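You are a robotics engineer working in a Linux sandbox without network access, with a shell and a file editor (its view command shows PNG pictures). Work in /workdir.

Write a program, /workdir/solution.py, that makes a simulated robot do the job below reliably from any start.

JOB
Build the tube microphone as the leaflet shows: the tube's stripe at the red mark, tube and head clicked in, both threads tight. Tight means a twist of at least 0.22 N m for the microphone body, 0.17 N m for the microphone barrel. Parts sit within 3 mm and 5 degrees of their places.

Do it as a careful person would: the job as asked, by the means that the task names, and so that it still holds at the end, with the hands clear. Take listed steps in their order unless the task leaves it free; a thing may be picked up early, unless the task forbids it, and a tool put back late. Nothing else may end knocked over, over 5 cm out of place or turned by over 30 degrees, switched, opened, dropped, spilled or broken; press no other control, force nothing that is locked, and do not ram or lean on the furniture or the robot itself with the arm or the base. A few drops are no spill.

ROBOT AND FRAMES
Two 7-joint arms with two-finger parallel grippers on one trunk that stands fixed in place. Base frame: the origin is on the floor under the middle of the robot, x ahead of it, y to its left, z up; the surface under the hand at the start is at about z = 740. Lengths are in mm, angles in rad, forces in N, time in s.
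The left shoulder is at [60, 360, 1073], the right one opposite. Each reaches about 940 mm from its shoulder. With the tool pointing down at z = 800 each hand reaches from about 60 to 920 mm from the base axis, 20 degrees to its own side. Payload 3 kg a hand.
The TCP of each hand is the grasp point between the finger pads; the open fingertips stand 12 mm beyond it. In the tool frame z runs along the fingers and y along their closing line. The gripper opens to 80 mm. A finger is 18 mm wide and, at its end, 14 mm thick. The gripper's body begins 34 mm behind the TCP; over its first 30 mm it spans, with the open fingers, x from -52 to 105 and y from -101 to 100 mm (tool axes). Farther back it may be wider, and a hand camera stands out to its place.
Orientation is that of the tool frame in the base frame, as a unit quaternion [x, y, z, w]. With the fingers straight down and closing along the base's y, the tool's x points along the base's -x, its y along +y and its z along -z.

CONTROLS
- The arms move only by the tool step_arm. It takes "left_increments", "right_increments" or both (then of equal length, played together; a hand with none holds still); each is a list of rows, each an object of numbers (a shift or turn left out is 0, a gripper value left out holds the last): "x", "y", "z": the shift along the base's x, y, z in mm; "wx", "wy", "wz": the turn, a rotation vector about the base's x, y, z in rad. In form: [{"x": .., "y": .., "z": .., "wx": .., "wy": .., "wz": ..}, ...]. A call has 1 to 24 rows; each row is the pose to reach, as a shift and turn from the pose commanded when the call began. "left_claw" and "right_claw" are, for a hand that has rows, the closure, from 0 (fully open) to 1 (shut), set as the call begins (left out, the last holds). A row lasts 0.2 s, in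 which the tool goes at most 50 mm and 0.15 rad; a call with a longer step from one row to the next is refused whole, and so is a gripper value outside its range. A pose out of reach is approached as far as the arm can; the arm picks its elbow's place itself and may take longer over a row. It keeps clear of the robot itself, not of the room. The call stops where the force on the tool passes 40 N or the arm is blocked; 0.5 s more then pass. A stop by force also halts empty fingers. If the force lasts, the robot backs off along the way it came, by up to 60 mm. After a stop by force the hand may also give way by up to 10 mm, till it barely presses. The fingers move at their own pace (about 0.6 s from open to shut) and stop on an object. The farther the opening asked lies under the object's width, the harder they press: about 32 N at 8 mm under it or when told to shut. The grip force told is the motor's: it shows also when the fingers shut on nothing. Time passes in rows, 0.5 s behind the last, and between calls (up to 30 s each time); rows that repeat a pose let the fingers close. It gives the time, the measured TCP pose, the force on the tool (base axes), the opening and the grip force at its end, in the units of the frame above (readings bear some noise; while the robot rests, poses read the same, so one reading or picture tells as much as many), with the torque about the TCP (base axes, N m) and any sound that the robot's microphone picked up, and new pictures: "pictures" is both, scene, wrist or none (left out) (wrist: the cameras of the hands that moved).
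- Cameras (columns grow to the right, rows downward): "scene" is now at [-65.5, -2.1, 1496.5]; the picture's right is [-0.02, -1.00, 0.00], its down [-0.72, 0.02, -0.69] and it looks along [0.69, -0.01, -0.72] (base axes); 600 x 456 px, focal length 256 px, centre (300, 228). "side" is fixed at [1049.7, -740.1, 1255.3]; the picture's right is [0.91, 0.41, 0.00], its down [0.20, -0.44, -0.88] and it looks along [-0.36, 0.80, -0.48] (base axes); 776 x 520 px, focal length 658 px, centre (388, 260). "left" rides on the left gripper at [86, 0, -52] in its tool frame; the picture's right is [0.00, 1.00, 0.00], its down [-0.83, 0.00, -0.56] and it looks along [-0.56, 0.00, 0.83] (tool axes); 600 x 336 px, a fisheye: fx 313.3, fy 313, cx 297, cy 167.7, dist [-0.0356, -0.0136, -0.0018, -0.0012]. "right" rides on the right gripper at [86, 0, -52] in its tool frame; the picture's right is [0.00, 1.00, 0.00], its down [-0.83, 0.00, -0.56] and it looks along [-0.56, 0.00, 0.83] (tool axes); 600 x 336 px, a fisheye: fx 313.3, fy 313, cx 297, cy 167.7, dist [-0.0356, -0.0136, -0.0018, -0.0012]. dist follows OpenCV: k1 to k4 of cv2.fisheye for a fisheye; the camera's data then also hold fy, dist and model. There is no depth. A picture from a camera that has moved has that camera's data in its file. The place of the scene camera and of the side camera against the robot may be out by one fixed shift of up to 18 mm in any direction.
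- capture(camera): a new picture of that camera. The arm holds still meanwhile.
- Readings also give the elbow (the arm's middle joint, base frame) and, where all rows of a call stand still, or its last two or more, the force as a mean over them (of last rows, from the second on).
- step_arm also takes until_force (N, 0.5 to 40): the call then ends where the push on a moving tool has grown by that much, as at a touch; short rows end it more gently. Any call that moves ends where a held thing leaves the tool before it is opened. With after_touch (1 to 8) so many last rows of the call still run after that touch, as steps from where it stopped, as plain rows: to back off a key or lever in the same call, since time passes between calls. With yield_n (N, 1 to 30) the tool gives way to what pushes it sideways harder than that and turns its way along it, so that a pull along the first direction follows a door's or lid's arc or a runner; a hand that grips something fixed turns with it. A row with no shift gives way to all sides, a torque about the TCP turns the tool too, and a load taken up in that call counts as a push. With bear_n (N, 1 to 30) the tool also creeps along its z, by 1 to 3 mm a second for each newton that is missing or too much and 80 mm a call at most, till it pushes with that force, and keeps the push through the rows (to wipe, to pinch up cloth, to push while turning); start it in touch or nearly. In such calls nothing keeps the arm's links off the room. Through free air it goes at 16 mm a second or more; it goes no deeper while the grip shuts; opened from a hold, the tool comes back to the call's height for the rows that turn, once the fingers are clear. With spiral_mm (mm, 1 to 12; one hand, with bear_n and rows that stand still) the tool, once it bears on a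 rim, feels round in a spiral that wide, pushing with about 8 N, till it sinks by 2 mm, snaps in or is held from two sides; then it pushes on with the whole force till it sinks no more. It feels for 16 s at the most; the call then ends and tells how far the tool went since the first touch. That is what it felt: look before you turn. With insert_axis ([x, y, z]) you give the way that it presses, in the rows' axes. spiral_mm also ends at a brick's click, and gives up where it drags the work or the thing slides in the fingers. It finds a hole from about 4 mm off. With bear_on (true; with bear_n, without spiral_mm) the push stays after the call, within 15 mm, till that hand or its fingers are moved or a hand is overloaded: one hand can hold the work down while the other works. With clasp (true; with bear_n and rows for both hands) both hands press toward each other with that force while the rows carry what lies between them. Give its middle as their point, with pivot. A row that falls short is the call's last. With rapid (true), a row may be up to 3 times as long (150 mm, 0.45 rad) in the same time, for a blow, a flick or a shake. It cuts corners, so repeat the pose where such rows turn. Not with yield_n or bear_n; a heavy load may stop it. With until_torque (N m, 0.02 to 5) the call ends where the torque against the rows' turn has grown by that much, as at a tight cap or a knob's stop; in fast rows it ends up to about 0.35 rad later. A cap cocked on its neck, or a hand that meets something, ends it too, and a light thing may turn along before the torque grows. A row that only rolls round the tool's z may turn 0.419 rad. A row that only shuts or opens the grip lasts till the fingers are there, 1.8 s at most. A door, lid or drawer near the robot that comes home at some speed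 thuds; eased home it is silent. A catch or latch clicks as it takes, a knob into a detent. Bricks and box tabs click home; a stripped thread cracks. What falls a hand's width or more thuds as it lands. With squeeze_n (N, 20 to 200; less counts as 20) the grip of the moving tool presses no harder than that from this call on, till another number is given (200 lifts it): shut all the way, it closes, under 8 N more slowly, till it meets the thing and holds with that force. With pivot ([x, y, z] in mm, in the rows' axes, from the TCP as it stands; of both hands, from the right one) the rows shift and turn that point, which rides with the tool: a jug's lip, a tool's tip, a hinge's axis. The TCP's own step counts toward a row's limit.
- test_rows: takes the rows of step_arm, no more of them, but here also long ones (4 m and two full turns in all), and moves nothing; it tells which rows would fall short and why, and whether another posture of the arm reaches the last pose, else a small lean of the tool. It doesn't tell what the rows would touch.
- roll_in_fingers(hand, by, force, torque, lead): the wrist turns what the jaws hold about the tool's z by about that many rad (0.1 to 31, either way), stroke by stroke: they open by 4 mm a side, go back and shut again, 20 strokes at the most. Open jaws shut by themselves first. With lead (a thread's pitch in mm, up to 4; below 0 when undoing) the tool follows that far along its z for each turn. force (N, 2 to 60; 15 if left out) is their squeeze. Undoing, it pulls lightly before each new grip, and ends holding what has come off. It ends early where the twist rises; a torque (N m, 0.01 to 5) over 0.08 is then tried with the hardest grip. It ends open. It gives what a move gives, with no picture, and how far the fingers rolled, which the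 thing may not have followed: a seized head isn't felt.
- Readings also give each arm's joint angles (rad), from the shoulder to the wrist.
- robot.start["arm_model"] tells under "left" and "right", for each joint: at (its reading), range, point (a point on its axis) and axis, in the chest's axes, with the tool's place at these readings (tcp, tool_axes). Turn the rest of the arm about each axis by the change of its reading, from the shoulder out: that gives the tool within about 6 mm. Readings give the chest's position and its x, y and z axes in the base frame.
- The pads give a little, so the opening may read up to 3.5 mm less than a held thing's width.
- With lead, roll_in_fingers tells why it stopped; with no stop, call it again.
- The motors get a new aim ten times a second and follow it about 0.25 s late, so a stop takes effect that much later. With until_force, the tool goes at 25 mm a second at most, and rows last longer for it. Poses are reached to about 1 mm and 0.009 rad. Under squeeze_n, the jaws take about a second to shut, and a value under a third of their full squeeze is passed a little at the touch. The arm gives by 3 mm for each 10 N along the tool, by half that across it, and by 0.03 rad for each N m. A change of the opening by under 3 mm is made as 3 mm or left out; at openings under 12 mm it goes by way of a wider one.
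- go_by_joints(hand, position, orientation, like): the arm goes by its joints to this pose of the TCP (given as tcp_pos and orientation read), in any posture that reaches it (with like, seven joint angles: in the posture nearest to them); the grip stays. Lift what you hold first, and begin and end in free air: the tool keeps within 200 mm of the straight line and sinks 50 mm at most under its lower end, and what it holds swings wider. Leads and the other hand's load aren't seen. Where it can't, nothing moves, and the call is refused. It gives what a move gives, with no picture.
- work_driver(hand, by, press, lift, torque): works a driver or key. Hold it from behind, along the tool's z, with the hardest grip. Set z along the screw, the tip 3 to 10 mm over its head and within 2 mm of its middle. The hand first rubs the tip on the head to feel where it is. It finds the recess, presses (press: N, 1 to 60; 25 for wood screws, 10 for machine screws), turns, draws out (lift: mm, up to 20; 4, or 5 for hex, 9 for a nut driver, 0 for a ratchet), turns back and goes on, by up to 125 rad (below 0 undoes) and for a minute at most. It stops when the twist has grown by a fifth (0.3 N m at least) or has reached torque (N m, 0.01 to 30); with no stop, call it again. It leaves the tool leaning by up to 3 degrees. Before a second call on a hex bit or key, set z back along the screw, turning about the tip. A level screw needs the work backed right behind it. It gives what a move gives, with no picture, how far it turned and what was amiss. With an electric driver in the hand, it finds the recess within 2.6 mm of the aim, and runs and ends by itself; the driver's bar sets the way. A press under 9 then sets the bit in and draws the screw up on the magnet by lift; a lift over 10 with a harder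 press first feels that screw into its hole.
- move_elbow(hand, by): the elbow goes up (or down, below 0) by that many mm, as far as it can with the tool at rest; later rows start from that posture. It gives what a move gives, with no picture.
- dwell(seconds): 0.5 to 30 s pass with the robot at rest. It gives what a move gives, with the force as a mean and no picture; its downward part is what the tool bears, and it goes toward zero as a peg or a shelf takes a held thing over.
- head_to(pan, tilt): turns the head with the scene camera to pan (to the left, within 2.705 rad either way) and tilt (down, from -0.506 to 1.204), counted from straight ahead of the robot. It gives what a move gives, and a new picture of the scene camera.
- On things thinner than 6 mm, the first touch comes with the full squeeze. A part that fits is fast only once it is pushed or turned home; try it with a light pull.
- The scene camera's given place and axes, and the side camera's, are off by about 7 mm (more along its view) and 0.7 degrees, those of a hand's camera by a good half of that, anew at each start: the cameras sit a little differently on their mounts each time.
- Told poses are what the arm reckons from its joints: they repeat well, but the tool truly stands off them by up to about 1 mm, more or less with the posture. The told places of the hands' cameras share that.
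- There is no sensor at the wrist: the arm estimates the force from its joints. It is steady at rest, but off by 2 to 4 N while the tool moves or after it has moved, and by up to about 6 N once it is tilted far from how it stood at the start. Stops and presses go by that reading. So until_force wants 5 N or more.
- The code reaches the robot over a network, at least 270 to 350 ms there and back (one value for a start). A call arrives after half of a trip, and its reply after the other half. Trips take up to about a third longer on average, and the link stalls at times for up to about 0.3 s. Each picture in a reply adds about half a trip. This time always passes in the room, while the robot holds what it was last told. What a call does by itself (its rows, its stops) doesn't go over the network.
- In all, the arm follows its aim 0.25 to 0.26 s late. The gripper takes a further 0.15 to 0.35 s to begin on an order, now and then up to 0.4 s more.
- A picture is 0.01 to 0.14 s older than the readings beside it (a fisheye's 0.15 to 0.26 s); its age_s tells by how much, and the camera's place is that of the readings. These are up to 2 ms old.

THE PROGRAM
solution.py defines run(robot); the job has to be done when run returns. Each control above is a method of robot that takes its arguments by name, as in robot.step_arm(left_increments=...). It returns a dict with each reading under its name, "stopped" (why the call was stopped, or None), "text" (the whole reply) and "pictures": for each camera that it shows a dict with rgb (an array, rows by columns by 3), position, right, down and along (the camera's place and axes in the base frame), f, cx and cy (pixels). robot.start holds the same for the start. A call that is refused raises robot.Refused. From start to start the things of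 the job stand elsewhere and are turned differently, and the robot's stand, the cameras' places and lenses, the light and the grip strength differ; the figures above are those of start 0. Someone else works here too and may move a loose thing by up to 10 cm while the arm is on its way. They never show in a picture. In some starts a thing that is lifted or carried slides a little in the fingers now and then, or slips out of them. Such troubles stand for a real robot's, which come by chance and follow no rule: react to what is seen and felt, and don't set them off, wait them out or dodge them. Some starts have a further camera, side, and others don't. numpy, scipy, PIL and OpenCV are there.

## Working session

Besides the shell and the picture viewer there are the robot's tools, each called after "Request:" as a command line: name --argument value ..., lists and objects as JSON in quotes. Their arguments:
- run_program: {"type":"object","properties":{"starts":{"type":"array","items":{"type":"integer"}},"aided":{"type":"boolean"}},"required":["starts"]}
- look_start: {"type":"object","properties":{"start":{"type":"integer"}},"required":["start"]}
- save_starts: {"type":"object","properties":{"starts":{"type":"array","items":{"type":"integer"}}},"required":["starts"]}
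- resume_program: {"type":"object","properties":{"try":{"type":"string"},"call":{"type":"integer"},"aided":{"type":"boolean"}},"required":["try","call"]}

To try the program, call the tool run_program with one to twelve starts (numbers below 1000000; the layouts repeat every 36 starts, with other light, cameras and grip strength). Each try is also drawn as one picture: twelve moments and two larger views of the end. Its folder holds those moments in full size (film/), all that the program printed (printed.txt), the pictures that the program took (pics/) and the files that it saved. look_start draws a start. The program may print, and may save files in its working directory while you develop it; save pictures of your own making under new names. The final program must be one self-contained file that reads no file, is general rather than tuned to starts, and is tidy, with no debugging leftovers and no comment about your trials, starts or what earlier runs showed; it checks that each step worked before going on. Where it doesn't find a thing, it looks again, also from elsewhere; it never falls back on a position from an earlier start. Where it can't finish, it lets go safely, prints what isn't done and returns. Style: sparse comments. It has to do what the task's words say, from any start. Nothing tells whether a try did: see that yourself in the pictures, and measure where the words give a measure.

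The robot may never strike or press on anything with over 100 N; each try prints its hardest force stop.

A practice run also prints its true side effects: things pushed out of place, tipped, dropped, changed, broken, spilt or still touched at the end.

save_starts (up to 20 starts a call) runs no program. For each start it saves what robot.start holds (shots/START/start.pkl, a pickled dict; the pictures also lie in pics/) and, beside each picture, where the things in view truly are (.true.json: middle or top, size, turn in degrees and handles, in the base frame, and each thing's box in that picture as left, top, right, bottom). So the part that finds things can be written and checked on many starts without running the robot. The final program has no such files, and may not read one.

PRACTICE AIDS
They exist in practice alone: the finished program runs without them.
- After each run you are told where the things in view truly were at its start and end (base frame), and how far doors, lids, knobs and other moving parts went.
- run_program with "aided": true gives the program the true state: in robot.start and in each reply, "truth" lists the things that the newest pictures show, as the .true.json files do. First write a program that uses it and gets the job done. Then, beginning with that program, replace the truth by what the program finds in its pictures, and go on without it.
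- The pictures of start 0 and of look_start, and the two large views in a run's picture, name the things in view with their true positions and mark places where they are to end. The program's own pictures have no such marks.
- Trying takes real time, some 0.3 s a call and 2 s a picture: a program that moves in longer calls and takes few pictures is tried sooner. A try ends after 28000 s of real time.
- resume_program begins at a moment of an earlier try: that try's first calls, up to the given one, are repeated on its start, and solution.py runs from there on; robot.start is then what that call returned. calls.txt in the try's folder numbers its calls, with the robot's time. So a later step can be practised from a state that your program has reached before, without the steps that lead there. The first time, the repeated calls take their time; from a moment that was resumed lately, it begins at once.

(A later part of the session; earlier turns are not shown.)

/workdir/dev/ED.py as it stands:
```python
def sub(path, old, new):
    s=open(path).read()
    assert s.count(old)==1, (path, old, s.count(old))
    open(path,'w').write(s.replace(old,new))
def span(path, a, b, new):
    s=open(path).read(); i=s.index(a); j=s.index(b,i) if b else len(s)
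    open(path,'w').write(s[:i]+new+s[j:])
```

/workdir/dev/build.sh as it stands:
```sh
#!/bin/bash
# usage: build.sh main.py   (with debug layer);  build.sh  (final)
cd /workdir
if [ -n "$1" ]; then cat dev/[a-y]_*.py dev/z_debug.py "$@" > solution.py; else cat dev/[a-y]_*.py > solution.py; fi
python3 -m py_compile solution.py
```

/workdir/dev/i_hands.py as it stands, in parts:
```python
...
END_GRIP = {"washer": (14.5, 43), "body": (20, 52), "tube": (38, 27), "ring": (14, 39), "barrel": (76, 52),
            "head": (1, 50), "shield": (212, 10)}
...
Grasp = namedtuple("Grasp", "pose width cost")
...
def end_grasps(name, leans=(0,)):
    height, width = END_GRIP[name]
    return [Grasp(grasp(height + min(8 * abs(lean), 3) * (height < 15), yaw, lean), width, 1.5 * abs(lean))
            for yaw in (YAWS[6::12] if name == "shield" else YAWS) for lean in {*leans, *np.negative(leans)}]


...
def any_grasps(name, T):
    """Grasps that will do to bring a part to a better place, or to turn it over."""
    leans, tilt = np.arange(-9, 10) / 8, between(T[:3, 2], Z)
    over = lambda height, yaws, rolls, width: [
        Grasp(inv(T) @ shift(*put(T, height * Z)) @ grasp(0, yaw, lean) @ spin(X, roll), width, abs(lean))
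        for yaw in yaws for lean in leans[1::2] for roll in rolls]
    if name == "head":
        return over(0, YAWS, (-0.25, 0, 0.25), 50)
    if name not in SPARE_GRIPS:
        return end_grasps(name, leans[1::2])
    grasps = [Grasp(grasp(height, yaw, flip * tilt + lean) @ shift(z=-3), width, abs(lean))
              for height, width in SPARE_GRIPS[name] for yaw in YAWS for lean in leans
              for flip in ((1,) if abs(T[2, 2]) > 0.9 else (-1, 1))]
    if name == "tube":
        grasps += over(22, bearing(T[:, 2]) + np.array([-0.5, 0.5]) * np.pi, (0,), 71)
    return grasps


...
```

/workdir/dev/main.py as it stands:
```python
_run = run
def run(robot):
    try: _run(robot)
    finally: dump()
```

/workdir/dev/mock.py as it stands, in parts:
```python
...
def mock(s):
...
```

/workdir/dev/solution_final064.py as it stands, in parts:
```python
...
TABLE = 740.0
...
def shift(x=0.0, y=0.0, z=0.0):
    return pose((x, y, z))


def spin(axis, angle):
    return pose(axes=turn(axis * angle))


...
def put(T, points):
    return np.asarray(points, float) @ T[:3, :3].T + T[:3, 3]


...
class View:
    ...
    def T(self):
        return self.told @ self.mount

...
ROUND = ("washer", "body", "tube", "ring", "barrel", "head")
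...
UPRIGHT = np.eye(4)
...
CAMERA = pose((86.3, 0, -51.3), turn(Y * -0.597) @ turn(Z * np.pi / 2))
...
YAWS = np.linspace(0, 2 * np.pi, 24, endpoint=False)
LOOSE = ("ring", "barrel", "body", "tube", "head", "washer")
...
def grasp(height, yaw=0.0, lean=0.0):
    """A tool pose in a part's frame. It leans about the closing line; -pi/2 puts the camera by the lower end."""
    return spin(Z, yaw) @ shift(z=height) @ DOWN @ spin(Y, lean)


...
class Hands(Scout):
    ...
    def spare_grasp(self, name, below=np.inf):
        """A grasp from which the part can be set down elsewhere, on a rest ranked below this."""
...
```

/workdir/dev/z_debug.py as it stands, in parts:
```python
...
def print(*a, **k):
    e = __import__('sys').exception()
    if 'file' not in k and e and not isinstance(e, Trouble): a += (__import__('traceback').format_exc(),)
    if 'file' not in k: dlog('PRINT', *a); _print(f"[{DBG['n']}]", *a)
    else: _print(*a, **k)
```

View /workdir/runs/064_start370/film.png

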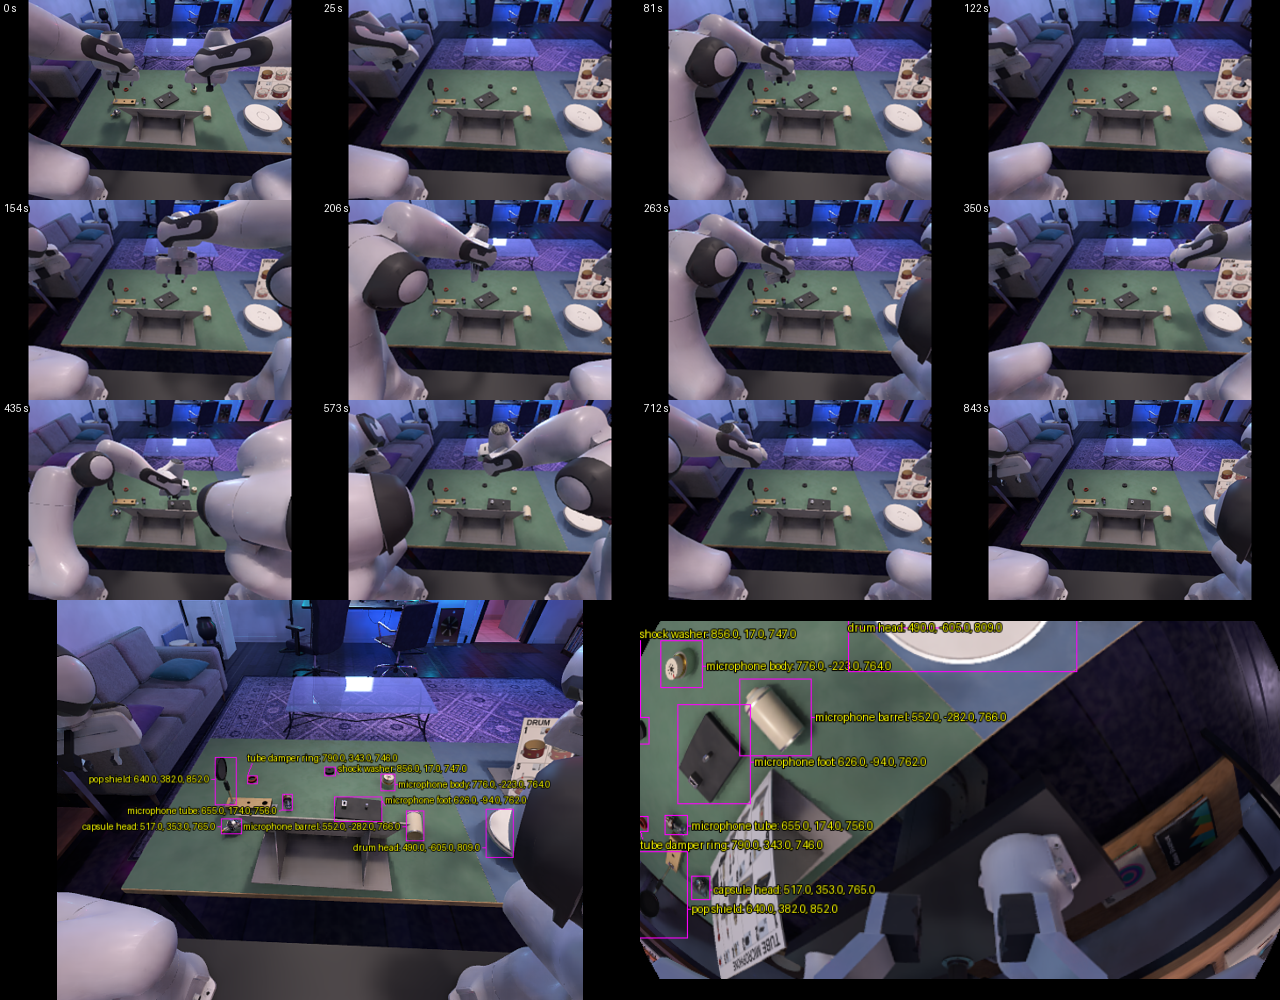

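```bash
cd /workdir/dev; cat f_arm.py g_rig.py; cat mock.py | head -60
```

```text
# ---------------------------------------------------------------- the arms

LINKS = np.array([(0, 0, 0), (0, 0, 0), (0, 0, 316), (82.5, 0, 0), (-82.5, 0, 384), (0, 0, 0), (-88, 0, 107)])
CAMERA = pose((86.3, 0, -51.3), turn(Y * -0.597) @ turn(Z * np.pi / 2))
DOWN = spin(Y, np.pi)
STRETCH = 0.55  # the elbow is straight a little under this angle

# Balls (link, x, y, z, radius) that cover the right arm with room to spare; the left one is its mirror image.
ARM_BALLS = np.array([
    (2, 0, 0, -150, 80), (2, 30, 0, -50, 85), (3, 0, 35, 0, 78), (3, 0, -35, 0, 78), (3, -82, 0, 85, 78),
    (4, 0, 0, -230, 74), (4, 0, 45, -170, 68), (4, 0, 80, -115, 55), (4, 0, 80, -60, 58), (4, 0, 75, 0, 68),
    (5, 0, 0, 0, 64), (5, -44, 0, 0, 60), (5, -88, 0, -45, 56), (5, -88, 0, 0, 56), (5, -88, 0, 45, 55),
    (6, 0, 0, -28, 54), (6, 0, 62, -26, 40), (6, 0, -62, -26, 40)])


def lattice(xs, ys, zs, radius):
    return np.array([(x, y, z, radius) for x in xs for y in ys for z in zs], float)


PALM_BALLS = np.vstack([
    lattice((-20, 0, 20), np.linspace(-94, 94, 11), (-42,), 9),
    lattice((-14, 14), np.linspace(-86, 86, 7), (-64, -88), 19),
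    lattice((-47,), (-13, 13), (-41, -67), 6),
    lattice((80, 96), (-9, 9), (-52, -72), 10), lattice((55,), (0,), (-80,), 12)])
OUTER_BALLS = np.vstack([lattice((0,), np.linspace(-80, 80, 5), (-66,), 32), [(88, 0, -64, 24), (-32, 0, -56, 22)]])
FINGER = np.vstack([lattice((-6, 6), (3, 11), (9, -3), 3), lattice((-4, 4), (14,), (-15,), 7),
                    lattice((-4, 4), (19,), (-27,), 8)])


def hand_balls(opening):
    finger = FINGER + (0, opening / 2, 0, 0)
    return np.vstack([PALM_BALLS, finger, finger * (1, -1, 1, 1)])


def hand_solid(opening):
    half = opening / 2
    fingers = [Box((-11, 11), sorted((s * (half - 1), s * (half + thick))), zs)
               for s in (-1, 1) for thick, zs in ((16, (-12, 14)), (28, (-36, -10)))]
    return Group(Box((-30, 30), (-102, 102), (-100, -34)), *fingers)


class Arm:
    """Kinematics, for many postures at once."""

    def __init__(self, name, start):
        model = start["arm_model"][name]
        self.name, self.side = name, 1 if name == "left" else -1
        self.shoulder = np.add(start["chest position"], model["point"][0])
        self.low, self.high = np.array(model["range"]).T
        self.low[3], self.middle = STRETCH, (self.low[6] + self.high[6]) / 2
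        self.axes = np.array([-self.side * Z, Y] * 3 + [-self.side * Z])

    def frames(self, Q):
        """The frames of the seven links and of the tool."""
        Q = np.reshape(Q, (-1, 7))
        steps = np.tile(np.eye(4), (len(Q), 8, 1, 1))
        steps[:, :7, :3, :3] = turn((Q[..., None] * self.axes).reshape(-1, 3)).reshape(-1, 7, 3, 3)
        steps[:, :, :3, 3] = np.vstack([self.shoulder, LINKS[1:], 100 * Z])
        for k in range(1, 8):
            steps[:, k] = steps[:, k - 1] @ steps[:, k]
        return steps

    def tool(self, q):
        return self.frames(q)[0, 7]

    def solve(self, goals, Q, rounds):
        """Moves the postures to the goals by least joint motion, as the robot does. Also tells which got there."""
        Q = np.array(Q, float).reshape(-1, 7)
        goals = np.broadcast_to(goals, (len(Q), 4, 4))
        todo = np.arange(len(Q))
        for _ in range(rounds + 1):
            F = self.frames(Q[todo])
            tip = F[:, 7, :3, 3]
            error = np.c_[(goals[todo, :3, 3] - tip) / 300, rotvec(goals[todo, :3, :3] @ F[:, 7, :3, :3].mT)]
            off = np.linalg.norm(error, axis=1) > 1e-3
            todo, F, tip, error = todo[off], F[off], tip[off], error[off]
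            if not len(todo):
                break
            axes = np.einsum("nkij,kj->nki", F[:, :7, :3, :3], self.axes)
            JT = np.concatenate([np.cross(axes, tip[:, None] - F[:, :7, :3, 3]) / 300, axes], 2)
            step = (JT @ np.linalg.solve(JT.mT @ JT + 3e-4 * np.eye(6), error[..., None]))[..., 0]
            Q[todo] += step / np.maximum(1, abs(step).max(1, keepdims=True) / 0.5)
            Q[:, :6] = np.clip(Q[:, :6], self.low[:6], self.high[:6])
        reached = np.ones(len(Q), bool)
        reached[todo] = False
        return Q, reached

    def postures(self, goals):
        """Postures with the elbow up, out and in that reach the goals, and the goal that each reaches."""
        swings = np.array([0.0, 0.6, 1.1, 1.5, -0.5, -0.9])
        offset = goals[:, :3, 3] - 207 * goals[:, :3, 2] - self.shoulder
        near = np.flatnonzero(np.linalg.norm(offset, axis=1) < 810)
        index, swing = np.repeat(near, len(swings)), np.tile(swings, len(near))
        if not len(index):
            return np.zeros((0, 7)), index
        Q = np.tile([0, 0.4, 0, 2.0, 0, 0.9, 0], (len(index), 1))
        Q[:, 0] = -self.side * bearing(offset[index].T) - 0.75 * swing
        Q[:, 1:6] += np.c_[0.6 * swing ** 2, swing, 0 * swing, -swing, 0.3 * swing ** 2]
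        twist = self.frames(Q)[:, 7, :3, :3].mT @ goals[index, :3, :3]
        Q[:, 6] = -self.side * np.arctan2(twist[:, 1, 0] - twist[:, 0, 1], twist[:, 0, 0] + twist[:, 1, 1])
        Q, reached = self.solve(goals[index], Q, 20)
        Q[:, 6] = self.middle + wrap(Q[:, 6] - self.middle)
        return Q[reached], index[reached]

    def ease(self, Q):
        return np.minimum(Q - self.low, self.high - Q).min(-1)

    def balls(self, Q, in_hand):
        """Centres and radii of the arm's balls, followed by the ones given in the tool frame."""
        F = self.frames(Q)
        link = F[:, ARM_BALLS[:, 0].astype(int)]
        local = ARM_BALLS[:, 1:4] * (1, -self.side, 1)
        arm = np.einsum("nkij,kj->nki", link[..., :3, :3], local) + link[..., :3, 3]
        hand = in_hand[:, :3] @ F[:, 7, :3, :3].mT + F[:, 7, None, :3, 3]
        return np.concatenate([arm, hand], 1), np.r_[ARM_BALLS[:, 4], in_hand[:, 3]]


# ---------------------------------------------------------------- planning and moving

TRUNK = Box((-300, 150), (-460, 460), (0, 1150))
SELF = (ARM_BALLS[:, 0] == 4) & (ARM_BALLS[:, 3] < -50)
LET_SLIP = "left the tool"  # a move also ends with these words when the part has only stirred in the fingers


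class Rig:
    """The robot with what it knows of the table."""

    def __init__(self, robot):
        self.robot, self.reading = robot, dict(robot.start)
        self.arms = {hand: Arm(hand, robot.start) for hand in HANDS}
        self.mounts = {hand: np.eye(4) for hand in HANDS}
        self.bias = {hand: np.zeros(3) for hand in HANDS}
        self.at = {hand: self.told(hand) for hand in HANDS}
        self.ahead = {hand: self.camera_ahead(hand) for hand in HANDS}
        self.casts = dict.fromkeys(HANDS)
        self.things, self.built, self.fences = {}, ["foot"], []
        self.held = {}  # hand: (part, its pose in the tool frame)
        self.widths, self.snapped = {}, False
        self.caution = 1.0  # share of the usual berth that the arms keep
        self.random, self.whim = np.random.default_rng(0), 0.0  # whim makes a second try differ from the first

    def call(self, control, **arguments):
        try:
            reply = getattr(self.robot, control)(**arguments)
        except self.robot.Refused as refusal:
            raise Refusal(f"{control} was refused: {refusal}") from None
        self.reading.update(reply)
        sounds = re.findall("snap|pop", " ".join(re.findall("heard:.*", reply["text"])))
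        self.snapped = sounds[-1] == "snap" if sounds else self.snapped
        return reply

    def told(self, hand):
        axes = Rotation.from_quat(self.reading[f"{hand}_orientation"]).as_matrix()
        return pose(self.reading[f"{hand}_tcp_pos"] + self.bias[hand], axes)

    def joints(self, hand):
        return np.array(self.reading[f"{hand}_joint angles"])

    def opening(self, hand):
        return self.reading[f"{hand}_grip_width"]

    def camera_ahead(self, hand):
        """How far along its view a hand's camera is told to stand from its usual place. Under a millimetre is noise."""
        place = put(inv(self.at[hand]), self.reading["pictures"][hand]["position"])
        ahead = (place[2] - CAMERA[2, 3]) / CAMERA[2, 2]
        return ahead * (abs(ahead) > 1)

    def look(self, hand):
        picture = self.call("capture", camera=hand)["pictures"][hand]
        position = picture["position"] - self.ahead[hand] * np.array(picture["along"])
        view = View({**picture, "position": position}, self.mounts[hand])
        self.at[hand] = view.tool = view.told @ inv(CAMERA)
        self.bias[hand] = view.tool[:3, 3] - self.reading[f"{hand}_tcp_pos"]
        view.hand, view.opening, view.cast = hand, self.opening(hand), self.casts[hand]
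        view.blockers = [(view.tool, hand_solid(view.opening))]
        return view

    def clearance(self, hand, Q, opening, load=None, floor=TABLE, skip=(), partner=None):
        """Least distance of the arm, the hand and its load from everything else, for each posture."""
        in_hand = hand_balls(opening)
        n, palm, fingers = np.cumsum([len(ARM_BALLS), len(PALM_BALLS), 2 * len(FINGER)])
        if load:
            name, grip = load
            in_hand = np.vstack([in_hand, np.c_[put(grip, BULK[name][:, :3]), BULK[name][:, 3]]])
        centres, radii = self.arms[hand].balls(Q, in_hand)
        radii[n:palm] += 2
        room = centres[..., 2] - radii - floor
        room[:, palm:] += 1
        room[:, fingers:] += 10
        radii[:n] *= 0.85 + 0.15 * self.caution

        other, things = OTHER[hand], dict(self.things)
        if other in self.held and other not in skip:
            things[self.held[other][0]] = self.at[other] @ self.held[other][1]
        for name, T in things.items():
            if name not in skip:
                near = np.linalg.norm(centres - T[:3, 3], axis=-1) - radii < EXTENT[name] + 30
                found = SHAPES[name].distance(put(inv(T), centres[near])) - self.caution * SLACK.get(name, 0)
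                room[near] = np.minimum(room[near], found - np.broadcast_to(radii, near.shape)[near])
        for box in self.fences:
            room = np.minimum(room, box.distance(centres) - radii)

        if other not in skip:
            others, sizes = self.arms[other].balls(self.joints(other) if partner is None else partner, OUTER_BALLS)
            for centre, size in zip(others[0], sizes):
                if (abs(centre - centres[:, :n]).max(-1) < 330).any():
                    room = np.minimum(room, np.linalg.norm(centres - centre, axis=-1) - radii - size)
        room[:, 9:] = np.minimum(room[:, 9:], TRUNK.distance(centres[:, 9:]) - radii[9:])
        for k in np.flatnonzero(SELF):
            own = np.linalg.norm(centres[:, n:] - centres[:, k, None], axis=-1) - radii[n:] - radii[k]
            room[:, n:] = np.minimum(room[:, n:], own)
        return room.min(1)

    def plan(self, hand, paths, opening, load=None, from_here=False, **options):
        """Rates straight-line paths of the tool, and gives the best posture to begin each in."""
        arm, paths = self.arms[hand], np.array(paths)
        first, index = arm.postures(paths[:, 0])
        if from_here:
            first, index = np.tile(self.joints(hand), (len(paths), 1)), np.arange(len(paths))
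        Q, ease, room = first, np.full(len(first), 0.4), np.full(len(first), 20.0)
        for k in range(paths.shape[1]):
            if len(Q):
                Q, reached = arm.solve(paths[index, k], Q, 8)
                ease = np.minimum(ease, arm.ease(Q))
                keep = reached & (ease > 0.03 + 0.03 * self.caution)
                if keep.any():
                    room[keep] = np.minimum(room[keep], self.clearance(hand, Q[keep], opening, load, **options))
                keep &= room > 0
                first, index, Q, ease, room = (a[keep] for a in (first, index, Q, ease, room))
        merit = (np.sqrt(ease / 0.4) + np.sqrt(room / 20) - 0.1 * abs(first[:, 4])
                 - 0.03 * abs(first - self.joints(hand)).max(1) + self.random.uniform(0, self.whim, len(first)))
        scores, postures = np.full(len(paths), -np.inf), np.zeros((len(paths), 7))
        order = np.argsort(merit)
        scores[index[order]], postures[index[order]] = merit[order], first[order]
        return scores, postures

    def lifts(self, hand, q, room):
        """Postures higher and higher over q, that keep off things and off the end of the arm's reach."""
        arm, chain = self.arms[hand], [q]
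        ways = np.vstack([(0, 0, 50), circle(20, 45, 15)[0], circle(45, 35, 35)[0]])
        while len(chain) < 12 and arm.tool(chain[-1])[2, 3] < 1130:
            q = chain[-1]
            straight, _ = arm.solve(np.array([moved(arm.tool(q), way) for way in ways]), [q] * len(ways), 10)
            higher = self.best_lift(arm, q, straight, room)
            if higher is None:  # near a singular posture, a straight lift swings the whole arm
                higher = self.best_lift(arm, q, self.random.normal(q, 0.07, (200, 7)), room)
            if higher is None:
                break
            chain.append(higher)
        return chain

    @staticmethod
    def best_lift(arm, q, Q, room):
        rise = arm.frames(Q)[:, 7, 2, 3] - arm.tool(q)[2, 3]
        least = np.min([room(Q + share * (q - Q)) for share in (0, 0.25, 0.5, 0.75)], axis=0)
        good = (rise > 15) & (arm.ease(Q) > 0.03) & (least > min(room(q)[0] - 2, 3))
        return Q[good][np.argmax(np.minimum(room(Q[good]), 22) + 0.2 * rise[good])] if good.any() else None

    def route(self, hand, goal):
        """Postures that lead to the goal clear of everything, as low as may be."""
        arm = self.arms[hand]
        room = lambda Q: self.clearance(hand, Q, self.opening(hand), self.held.get(hand), TABLE + 30)
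        free = lambda a, b: room(line(a, b, 0.03)).min() > min(room([a, b]).min() - 2, 15)
        ups, downs = (self.lifts(hand, end, room) for end in (self.joints(hand), goal))
        pairs = sorted(np.ndindex(len(ups), len(downs)), key=lambda pair: sum(pair) + max(pair))
        stops = next((ups[:i + 1] + downs[j::-1] for i, j in pairs
                      if room([ups[i], downs[j]]).min() > 8 and free(ups[i], downs[j])), None)
        for _ in range(200 if stops is None else 0):
            via = np.clip((ups[-1] + downs[-1]) / 2 + self.random.normal(0, 0.5, 7), arm.low + 0.1, arm.high - 0.1)
            if room(via)[0] > 20 and free(ups[-1], via) and free(via, downs[-1]):
                stops = [*ups, via, *downs[::-1]]
                break
        if stops is None:
            raise Trouble(f"there is no clear way for the {hand} arm")
        for k in range(len(stops) - 2, 0, -1):
            if between(*np.diff([arm.tool(q)[:3, 3] for q in stops[k - 1:k + 2]], axis=0) + 1e-6) < 0.1 and free(*stops[k - 1:k + 2:2]):
                del stops[k]
        return stops[1:]

    def slack(self, hand):
        return self.reading[f"{hand}_finger_force"] < 0.5

    def check_grip(self):
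        for hand in self.held:
            if self.slack(hand) or self.opening(hand) < self.widths[hand] - 4:
                raise Trouble(f"the {self.held.pop(hand)[0]} has slipped out of the fingers")

    def hop(self, hand, q, splits=2):
        T = self.arms[hand].tool(q)
        try:
            stopped = self.call("go_by_joints", hand=hand, position=T[:3, 3].tolist(), like=q.tolist(),
                                orientation=Rotation.from_matrix(T[:3, :3]).as_quat().tolist())["stopped"]
        except Refusal:
            if not splits:
                return self.glide(hand, T)
            self.hop(hand, (self.joints(hand) + q) / 2, splits - 1)
            return self.hop(hand, q, splits - 1)
        self.at[hand] = self.told(hand)
        self.check_grip()
        if splits and LET_SLIP in str(stopped):
            self.hop(hand, q, splits - 1)
        elif stopped:
            raise Trouble(stopped)

    def swing(self, hand, goal):
        """Moves the joints evenly to a posture."""
        hops = int(np.ceil((abs(goal - self.joints(hand)) / ([0.9] * 6 + [2.5]) - 0.01).max()))
        for q in np.linspace(self.joints(hand), goal, hops + 1)[1:]:
            self.hop(hand, q)

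    def travel(self, hand, goal):
        for stop in self.route(hand, goal):
            self.swing(hand, stop)

    def go(self, hand, paths, costs=0.0, **options):
        """Travels to the beginning of the best of these paths, and tells which it is."""
        scores, postures = self.plan(hand, paths, self.opening(hand), self.held.get(hand), **options)
        best = np.argmax(scores - costs)
        if scores[best] == -np.inf:
            raise Trouble(f"the {hand} arm can't get there")
        self.travel(hand, postures[best])
        return best

    def step(self, hand, goal, speed=120, rest=0, **options):
        """One straight move of the tool. Tells why it was stopped, if it was."""
        for _ in range(3):
            here = self.at[hand]
            way = np.r_[goal[:3, 3] - here[:3, 3], rotvec(goal[:3, :3] @ here[:3, :3].T)]
            count = max(np.linalg.norm(way[:3]) / (0.2 * speed), np.linalg.norm(way[3:]) / 0.12, 1)
            count = min(int(np.ceil(count)), 24 - rest)
            rows = [dict(zip(("x", "y", "z", "wx", "wy", "wz"), (way * min(1, (k + 1) / count)).tolist()))
                    for k in range(count + rest)]
            stopped = self.call("step_arm", **{f"{hand}_increments": rows}, **options)["stopped"]
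            self.at[hand] = self.told(hand) if stopped or "bear_n" in options else goal
            self.check_grip()
            if LET_SLIP not in str(stopped):
                break
        return stopped

    def glide(self, hand, goal, speed=120):
        """Moves the tool in a straight line through free air."""
        for _ in range(3):
            stopped = self.step(hand, goal, speed)
            if stopped:
                raise Trouble(stopped)
            if gap(self.told(hand), goal) < 3:
                return
            self.at[hand] = self.told(hand)
        raise Trouble(f"the {hand} arm fell short")

    def jaws(self, hand, opening, squeeze=200):
        claw = {f"{hand}_claw": float(np.clip(1 - opening / 80, 0, 1))}
        for _ in range(4 if abs(self.opening(hand) - opening) > 1 else 0):  # a stop by force undoes the order
            if not self.step(hand, self.at[hand], rest=2, squeeze_n=squeeze, **claw):
                break

    def park(self, hand):
        side = self.arms[hand].side
        spot = shift(400, 520 * side, 1130)
        if gap(self.at[hand], spot) > 20:
            self.go(hand, [[spot @ spin(Z, side * yaw) @ DOWN] for yaw in (0.4, -1.2, -2.4)])
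"""mock.py starts... : runs the whole flow kinematically with perfect sight"""
exec(open('/workdir/dev/off.py').read().split("if __name__")[0]); exec(open('/workdir/dev/top.py').read())
import traceback
class Mock(Builder):
    def call(self,control,**k):
        self.ncalls+=1; g=self.reading; stopped=None
        hand=k.get('hand') or ('left' if 'left_increments' in k else 'right'); arm=self.arms[hand]; q=self.joints(hand)
        if control=='go_by_joints': q=np.array(k['like'])
        elif control=='step_arm':
            T=arm.tool(q)
            for r in k[hand+'_increments']:
                G=pose(T[:3,3]+[r['x'],r['y'],r['z']],turn([r['wx'],r['wy'],r['wz']])@T[:3,:3])
                Q,ok=arm.solve(G,q,20)
                if not ok[0] or arm.ease(Q)[0]<-0.01 : self.notes.append(f'short {sys._getframe(2).f_code.co_name}/{sys._getframe(3).f_code.co_name}'); break
                q=Q[0]
            if hand+'_claw' in k:
                want=80*(1-k[hand+'_claw']); fr=sys._getframe(3)
                g[hand+'_grip_width']=fr.f_locals['width']-1.5 if fr.f_code.co_name=='close_in' else want; g[hand+'_finger_force']=30*(fr.f_code.co_name=='close_in')
            if 'until_force' in k and k['until_force']>20: self.snapped=True
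        elif control=='roll_in_fingers': stopped='twist'
        T=arm.tool(q); g[hand+'_joint angles']=q; g[hand+'_tcp_pos']=T[:3,3]; g[hand+'_orientation']=Rotation.from_matrix(T[:3,:3]).as_quat()
        return dict(stopped=stopped,text='')
    def look(self,hand):
        class V: tool=self.at[hand]
        return V
    def sight(self,hand,name):
        T=self.things[name]
        if name=='foot': self.things[name]=shift(*T[:2,3],TABLE)@spin(Z,bearing(T[:,0]))
        return True
    def check_load(self,hand): return self.look(hand)
    def sight_work(self,*a,**k):
        if k.get('doubt') and NOISE:
            stud=k['pivot'][0,3]<0; P=shift(*k['pivot'][:2,3])
            self.things['foot']=self.things['foot']@P@shift(*RNG.normal(0,(2.5,1.5)))@spin(Z,RNG.normal(0,.1 if stud else .015))@inv(P)
    def watch(self,h):
        class V: holder=self.at[h]
        return V
    def survey(self):
        for hand in HANDS:
            self.call('go_by_joints',hand=hand,like=self.joints(hand)); self.at[hand]=self.told(hand)
            self.glide(hand, moved(self.at[hand], max(1110 - self.at[hand][2, 3], 0) * Z))
        self.overview(STATIONS[0]); self.study_tube()
    def overview(self,st):
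        self.casts=dict.fromkeys(HANDS,0); return super().overview(st)
    def spot(self,*a): return True
    def find(self,names): pass
    def tighten(self,hand,w): return True
    def inspect(self,hand):
        if gap(*self.at.values())>200: self.face(hand)
        name,grip=self.held[hand]; now=self.joints(hand)[6]
        near,far=sorted(self.roll_range(hand),key=lambda e:abs(e-now))
        if abs(far-near)<5: self.notes.append(f'roll {name} {abs(far-near):.1f}')
        for roll in np.linspace(near,far,9) if name=='tube' else [np.clip(far,now-np.pi/2,now+np.pi/2)]: self.swing(hand,np.r_[self.joints(hand)[:6],roll])
        if name=='tube': self.held[hand]=name,grip@spin(Z,RNG.uniform(0,6.3))
    def find_mark(self,v): pass
    def push_clear(self,n): T=self.things[n]; super().push_clear(n); self.notes.append(f'nudge {n} {(self.things[n]-T)[:2,3].round()}')
    def hand_over(self,h): self.notes+=['pass shield']*(self.held[h][0]=='shield'); super().hand_over(h)
    def stands_at(self,name,view):
        if sys._getframe(1).f_code.co_name=='on_seat': return np.inf
        self.things[name]=self.seat(name); return 0
```

```bash
cd /workdir/dev; sed -n 60,120p mock.py; cat off.py | head -50; cat Tdrift.py | head -5; ls ../shots | head -80 | tr '\n' ' '; head -c 1500 Tmoved.py
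```

```text
        self.things[name]=self.seat(name); return 0
    def put_down(self,hand,users=None):
        n=self.held[hand][0]; self.notes.append('fetch '+n); super().put_down(hand,users)
    def drag_foot(self,drag,n): r=super().drag_foot(drag,n); self.notes.append('Bt- Bt+ Bs- Bs+ St- St+ Ss-'.split()[[d is drag for d in DRAGS].index(True)]+f'{n}'+'?'*(not r)); return r
    def foot_course(self):
        t=time.time(); d=self.detours(self.things['foot']); r=super().foot_course(); self.notes.append(f'd{d:.1f}({time.time()-t:.0f}s)'); return r
    def persist(self,name,action,n):
        if os.environ.get('FOOT') and name!='foot': return True
        k={'body':2,'shield':0,'barrel':1}.get(name)
        if os.environ.get('DROP') and k is not None:
            was=self.things.pop(name)[:2,3]
            while True:
                T=shift(*(was+RNG.normal(0,70,2)),TABLE)@spin(Z,RNG.uniform(0,6.3))@RESTS[name][k]
                if self.room(put(T,BULK[name][:,:3])).min()>10: break
            self.things[name]=T; self.notes.append(f'[{name} {T[:2,3].round()} {np.degrees(bearing(T[:,2])):.0f}]')
        self.caution=1
        try: action(); self.notes+=['daring '+name]*(self.caution<1 and name!='foot')
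        except Trouble as e:
            self.notes.append(f'!!{name}: {e}'); cv2.imwrite(f'/tmp/top{self.s:02d}{name}.png',top(self,(),0.4,f'{self.s} {name}'))
            pickle.dump({k:v for k,v in self.__dict__.items() if k not in('robot','arms')},open(f'/tmp/fail{self.s}{name}.pkl','wb'))
            self.held={}
            if name!='foot': self.things[name]=self.seat(name); self.built.append(name)
        return True
def mock(s):
    w=world(s); j=Mock(w.robot); j.things=w.things; j.ncalls=0; j.notes=[]; j.s=s
    for n,p in MISSING.get(s,{}).items(): j.things[n]=p
    if NOISE:
        for n in j.things: j.things[n]=moved(j.things[n],(*RNG.normal(0,1.5,2),0))
    if os.environ.get('MOVE'):
        for n in RNG.choice(['foot',*[n for n in LOOSE if n in j.things]],int(os.environ['MOVE']),replace=False):
            for _ in range(500):
                a=RNG.uniform(0,6.3); d=RNG.uniform(50,100); T=moved(j.things[n],(d*np.cos(a),d*np.sin(a),0)); P=put(T,BULK[n][:,:3])
                if j.room(P,n).min()>15 and P[:,0].max()<960 and P[:,0].min()>380: j.things[n]=T; j.notes.append(f'[{n} {T[:2,3].round()}]'); break
    return j
def held_in(view,name,grip): return view.holder@grip,1
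def seek_held(view,name,holder,grip,f): return holder@grip,1
NOISE=int(os.environ.get('SEED',0))>0
MISSING={}
RNG=np.random.default_rng([int(os.environ.get('SEED',0)),int(sys.argv[1]) if len(sys.argv)>1 else 0])
if __name__=='__main__':
  for s in map(int,sys.argv[1:]):
    t0=time.time(); j=mock(s); j.notes+=['no '+n for n in SEATS if n not in j.things]
    try: j.build(); j.withdraw()
    except Exception: j.notes.append(traceback.format_exc(-3))
    print(f'{s:2d}',round(time.time()-t0),j.ncalls,' | '.join(j.notes),flush=True)
exec(open('/workdir/dev/dv.py').read())
import time
class R:
    Refused=Exception
def world(s):
    r=R(); r.start=start(s); j=Hands(r); t=truth(s)
    for n in('foot','washer','ring','leaflet','body'):
        if NAMES[n] in t: j.things[n]=tpose(t[NAMES[n]])
    j.things['shield']=tpose(t[NAMES['shield']])@shift(z=2); j.things['rack']=j.things['shield']@shift(-62,0,-2)@spin(Z,np.pi)
    for n,mid,dy in(('tube',22,-61),('barrel',52,180),('head',-11,180)):
        k=t[NAMES[n]]; h=pickle.load(open('/workdir/dev/headings.pkl','rb')).get((s,n),d2r(k['yaw']+dy))
        j.things[n]=lie(*k['centre'],h,d2r(k['tilt']))@shift(z=-mid)
    return j
if __name__=='__main__':
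  for s in range(int(sys.argv[1]),36,2):
    j=world(s); out=[]; t0=time.time()
    for n in('foot','washer','body','tube','ring','barrel','head','shield'):
        c=j.choose(n,side_grasps(n) if n in SIDE_GRIP else end_grasps(n))
        if not c and n in ROUND:
            c=j.choose(n,any_grasps(n,j.things[n])); k='fetch'
            if not c: c=j.choose(n,any_grasps(n,j.things[n]),8); k='TIGHT'
            out.append(f"{n} {k} w{c.grasp.width} {c.grasp.cost:.2f}" if c else n+' NONE')
        elif not c: out.append(n+' NONE')
        elif n=='shield' and c.grasp.cost>0: out.append(f"{n} {c.grasp.cost:.2f}")
        if n!='foot': del j.things[n]
    if out: print(s,round(time.time()-t0),' | '.join(out),flush=True)
import glob,re,sys
import numpy as np
name=sys.argv[1]
mid={'head':-11,'tube':22,'barrel':52,'washer':7,'body':24,'shield':110,'ring':6}[name]
for d in sorted(sum((glob.glob(f'/workdir/runs/{b}_start*') for b in sys.argv[2:]),[])):
0 1 10 1000 1001 1002 1003 1004 1005 1006 1007 1008 1009 1010 1011 1012 1013 1014 1015 1016 1017 11 12 13 14 15 16 17 18 19 2 20 21 22 23 24 25 26 27 28 29 3 30 31 313 32 33 339 34 35 360 364 4 5 6 7 8 9 import sys; ARGS=sys.argv[1:]; sys.argv=sys.argv[:2]
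exec(open('/workdir/dev/mock.py').read().split("if __name__=='__main__':\n  for s in map")[0])
for s in map(int,ARGS):
    j=mock(s); f=f'/tmp/placed{s}.pkl'
    if os.path.exists(f): j.things=pickle.load(open(f,'rb'))
    else:
        j.survey(); j.place_foot(); pickle.dump(j.things,open(f,'wb'))
    rng=np.random.default_rng(s); out=[]; cnt=np.zeros(5,int); j.caution=1; users=j.users('body')
    for name in SEATS:
        if name in LOOSE and name in j.things:
            T0=j.things[name]
            for k in range(6):
                a=rng.uniform(0,6.3); d=rng.uniform(65,100); T=moved(T0,(d*np.cos(a),d*np.sin(a),0)); P=put(T,BULK[name][:,:3])
                if j.room(P,name).min()<10 or P[:,0].max()>970 or P[:,0].min()<370: continue
                j.things[name]=T; j.caution=1; lvl=0
                if not j.best_grasp(name,users):
                    for lvl,j.caution in ((1,1),(2,.5),(3,0),(4,None)):
                        if lvl==4 or j.spare_grasp(name): break
                cnt[lvl]+=1
                if lvl>2: out.append(f'{"!!" if lvl==4 else ""}{name}{T[:2,3].round()}')
                if lvl==4: j.caution=1; pickle.dump(j.things,open(f'/tmp/stuck{s}_{name}{k}.pkl','wb'))
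        j.things[name]=j.seat(name)
    print(s,cnt,' '.join(out),flush=True)
```

```bash
cd /workdir/dev; cat > Tfar.py <<'E'
import sys; ARGS=sys.argv[1:]; sys.argv=sys.argv[:1]
exec(open('/workdir/dev/mock.py').read().split("if __name__=='__main__':\n  for s in map")[0])
j=mock(10)
print({n:T[:3,3].round() for n,T in j.things.items()})
def reach(name,rest,y,drop=()):
    kept=dict(j.things)
    for n in (*drop,'foot',*LOOSE): j.things.pop(n,None)
    best=None
    for x in range(800,1000,8):
        j.things[name]=shift(x,y,TABLE)@rest
        c=j.spare_grasp(name)
        if c: best=x,c.hand,round(float(np.arccos(-(j.things[name]@c.grasp.pose)[2,2])),2),c.posture[3].round(2)
        elif best and x>best[0]+16: break
    j.things=kept
    return best
j.caution=0
for name in ('washer','ring','body'):
    for y in (17,-100,150):
        print(name,y,reach(name,UPRIGHT,y),reach(name,UPRIGHT,y,('leaflet',)),flush=True)
E
time python3 Tfar.py
```

```text
{'foot': array([678.,   0., 740.]), 'washer': array([843., -32., 740.]), 'ring': array([790., 343., 740.]), 'leaflet': array([415.,  30., 740.]), 'body': array([ 776., -223.,  740.]), 'shield': array([640., 382., 742.]), 'rack': array([640., 320., 740.]), 'tube': array([669., 191., 758.]), 'barrel': array([ 501., -275.,  766.]), 'head': array([524., 344., 765.])}
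washer 17 (848, 'right', 0.75, np.float64(1.32)) (872, 'left', 0.75, np.float64(1.39))
washer -100 (904, 'right', 0.75, np.float64(1.28)) (904, 'right', 0.75, np.float64(1.39))
washer 150 (912, 'left', 0.75, np.float64(1.32)) (920, 'left', 0.75, np.float64(1.38))
ring 17 (848, 'right', 0.75, np.float64(1.32)) (872, 'left', 0.75, np.float64(1.39))
ring -100 (904, 'right', 0.75, np.float64(1.28)) (904, 'right', 0.75, np.float64(1.39))
ring 150 (912, 'left', 0.75, np.float64(1.32)) (920, 'left', 0.75, np.float64(1.38))
body 17 (864, 'left', 1.0, np.float64(1.34)) (888, 'left', 1.0, np.float64(1.37))
body -100 (912, 'right', 1.0, np.float64(1.35)) (912, 'right', 1.0, np.float64(1.35))
body 150 (920, 'left', 1.0, np.float64(1.34)) (928, 'left', 1.0, np.float64(1.44))
real	1m5.605s
user	1m5.363s
sys	0m0.468s
```

```bash
cd /workdir/dev; python3 - <<'E'
from ED import *
sub('i_hands.py','''        return end_grasps(name, leans[1::2])
''','''        height, width = END_GRIP[name]
        short = [Grasp(grasp(height + 3.5, yaw) @ shift(-6) @ spin(Y, lean), width, 3) for yaw in YAWS for lean in (0.7, 0.8, 0.9)]
        return end_grasps(name, leans[1::2]) + short * (name in ROUND)
''')
E
cat >> Tfar.py <<'E'
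E
sed -i "s/for name in ('washer','ring','body')/for name in ('washer',)/; s/range(800,1000,8)/range(832,1000,4)/" Tfar.py; python3 - <<'E'
import sys; sys.argv=sys.argv[:1]
exec(open('/workdir/dev/dv.py').read())
for l in (0.8,-0.8):
    G=grasp(18,0)@shift(-6)@spin(Y,l); print(l,G[:3,3],G[:3,2],put(G,CAMERA[:3,3]))
E
```

```text
0.8 [ 6.  0. 18.] [-0.72  0.   -0.7 ] [-17.33   0.   115.65]
-0.8 [ 6.  0. 18.] [ 0.72  0.   -0.7 ] [-90.93   0.    -8.17]
```

```bash
cd /workdir/dev; python3 - <<'E'
from ED import *
sub('i_hands.py',' + short * (name in ROUND)',' + short')
E
grep -n "any_grasps" [a-k]_*.py; time python3 Tfar.py
```

```text
i_hands.py:36:def any_grasps(name, T):
i_hands.py:126:        for g in any_grasps(name, T) if name in ROUND else side_grasps(name):
{'foot': array([678.,   0., 740.]), 'washer': array([843., -32., 740.]), 'ring': array([790., 343., 740.]), 'leaflet': array([415.,  30., 740.]), 'body': array([ 776., -223.,  740.]), 'shield': array([640., 382., 742.]), 'rack': array([640., 320., 740.]), 'tube': array([669., 191., 758.]), 'barrel': array([ 501., -275.,  766.]), 'head': array([524., 344., 765.])}
washer 17 (864, 'right', 0.8, np.float64(1.3)) (884, 'left', 0.8, np.float64(1.38))
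washer -100 (912, 'right', 0.8, np.float64(1.28)) (916, 'right', 0.8, np.float64(1.38))
washer 150 (920, 'left', 0.8, np.float64(1.32)) (928, 'left', 0.8, np.float64(1.39))
real	0m19.535s
user	0m19.821s
sys	0m0.067s
```

```bash
cd /workdir; awk '{print $1,$2,$4}' runs/064_start377/calls.txt | sed -n 25,260p | awk '{printf "%s:%s ", $1, substr($3,1,4)} END {print ""}'; ls runs/064_start377 runs/064_start377/film; head -c 600 runs/064_start377/printed.txt
```

```text
25:go_b 26:go_b 27:go_b 28:go_b 29:go_b 30:capt 31:go_b 32:go_b 33:go_b 34:go_b 35:step 36:go_b 37:go_b 38:capt 39:step 40:step 41:capt 42:step 43:step 44:step 45:step 46:step 47:step 48:go_b 49:go_b 50:go_b 51:capt 52:step 53:capt 54:step 55:capt 56:step 57:step 58:step 59:step 60:step 61:step 62:go_b 63:go_b 64:capt 65:step 66:capt 67:step 68:capt 69:step 70:step 71:step 72:step 73:step 74:step 75:capt 76:go_b 77:step 78:step 79:step 80:step 81:go_b 82:capt 83:step 84:step 85:capt 86:step 87:step 88:step 89:step 90:step 91:step 92:go_b 93:go_b 94:capt 95:step 96:capt 97:step 98:capt 99:step 100:step 101:step 102:step 103:step 104:capt 105:step 106:go_b 107:capt 108:step 109:step 110:capt 111:step 112:step 113:step 114:step 115:step 116:step 117:go_b 118:go_b 119:capt 120:step 121:capt 122:step 123:capt 124:step 125:step 126:roll 127:roll 128:step 129:step 130:step 131:step 132:step 133:step 134:step 135:step 136:step 137:step 138:step 139:step 140:step 141:step 142:step 143:step 144:step 145:step 146:step 147:step 148:step 149:step 150:step 151:step 152:step 153:step 154:step 155:step 156:step 157:step 158:step 159:step 160:roll 161:step 162:step 163:step 164:step 165:step 166:step 167:step 168:step 169:step 170:step 171:step 172:step 173:step 174:step 175:step 176:step 177:step 178:step 179:step 180:step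 181:step 182:step 183:step 184:step 185:step 186:step 187:step 188:step 189:step 190:step 191:step 192:step 193:step 194:roll 195:step 196:step 197:step 198:step 199:step 200:step 201:step 202:step 203:step 204:step 205:step 206:step 207:step 208:step 209:step 210:step 211:step 212:step 213:step 214:step 215:step 216:step 217:step 218:step 219:step 220:step 221:step 222:step 223:step 224:step 225:step 226:roll 227:step 228:step 229:step 230:step 231:step 232:step 233:step 234:step 235:step 236:step 237:step 238:step 239:step 240:step 241:step 242:step 243:step 244:step 245:step 246:step 247:step 248:step 249:step 250:step 251:step 252:step 253:step 254:step 255:step 256:step 257:step 258:step 259:step 260:go_b 
runs/064_start377:
calls.txt
film
film.png
pics
printed.txt
solution.py

runs/064_start377/film:
00_0s.png
01_37s.png
02_89s.png
03_129s.png
04_184s.png
05_231s.png
06_468s.png
07_580s.png
08_850s.png
09_1179s.png
10_1313s.png
11_1487s.png
Trouble with the washer: the washer doesn't go on.
Trouble with the washer: the washer doesn't go on.
Trouble with the body: the body doesn't get tight.
Trouble with the body: the foot isn't where it was.
Trouble with the head: the head isn't where it was.
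The microphone is built.
```

View /workdir/runs/064_start377/film.png

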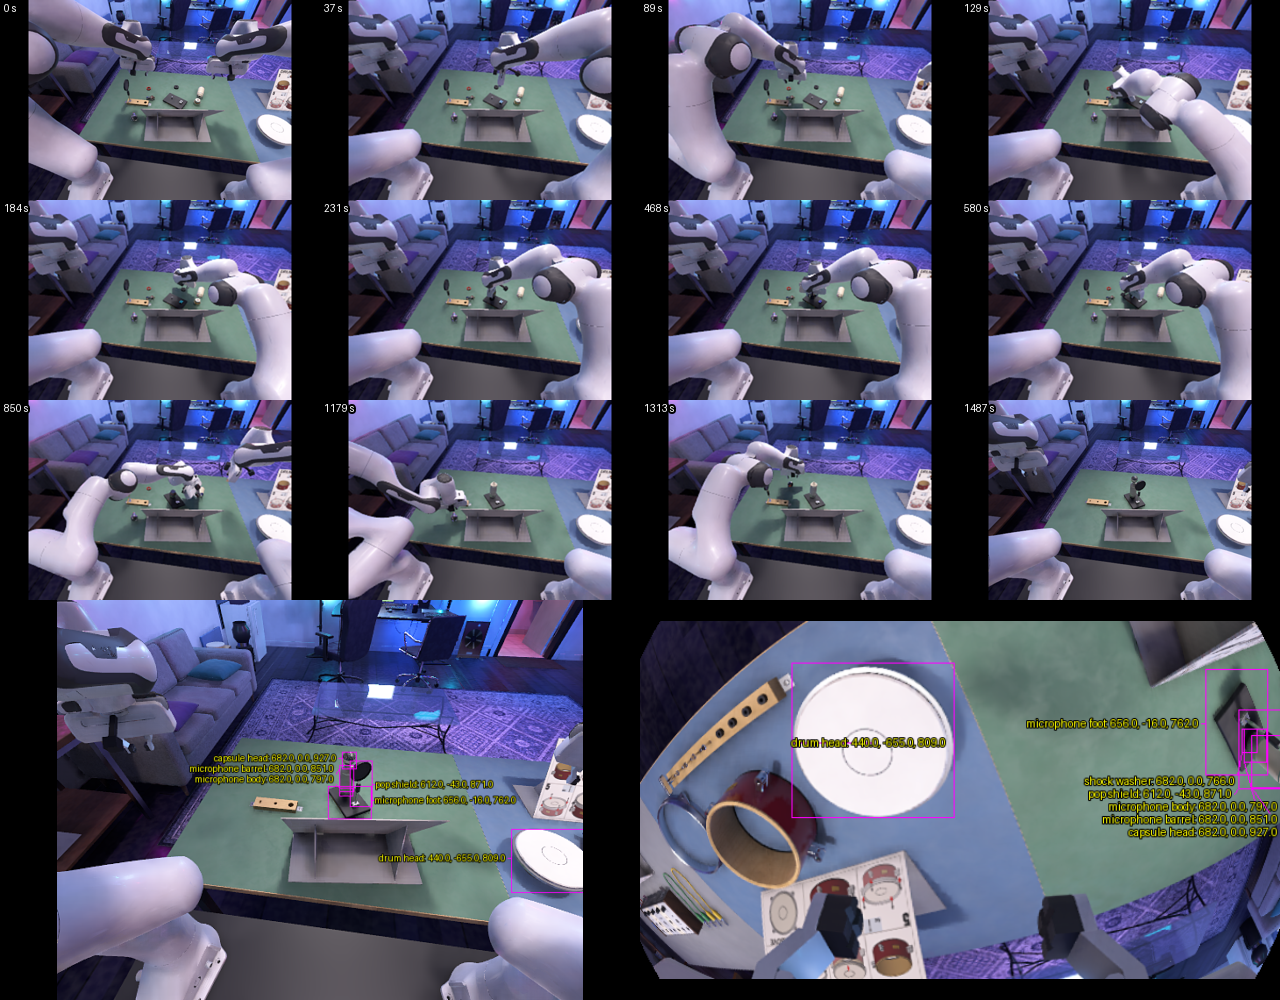

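```bash
cd /workdir; dev/build.sh dev/main.py
```

```text
(no output)
```

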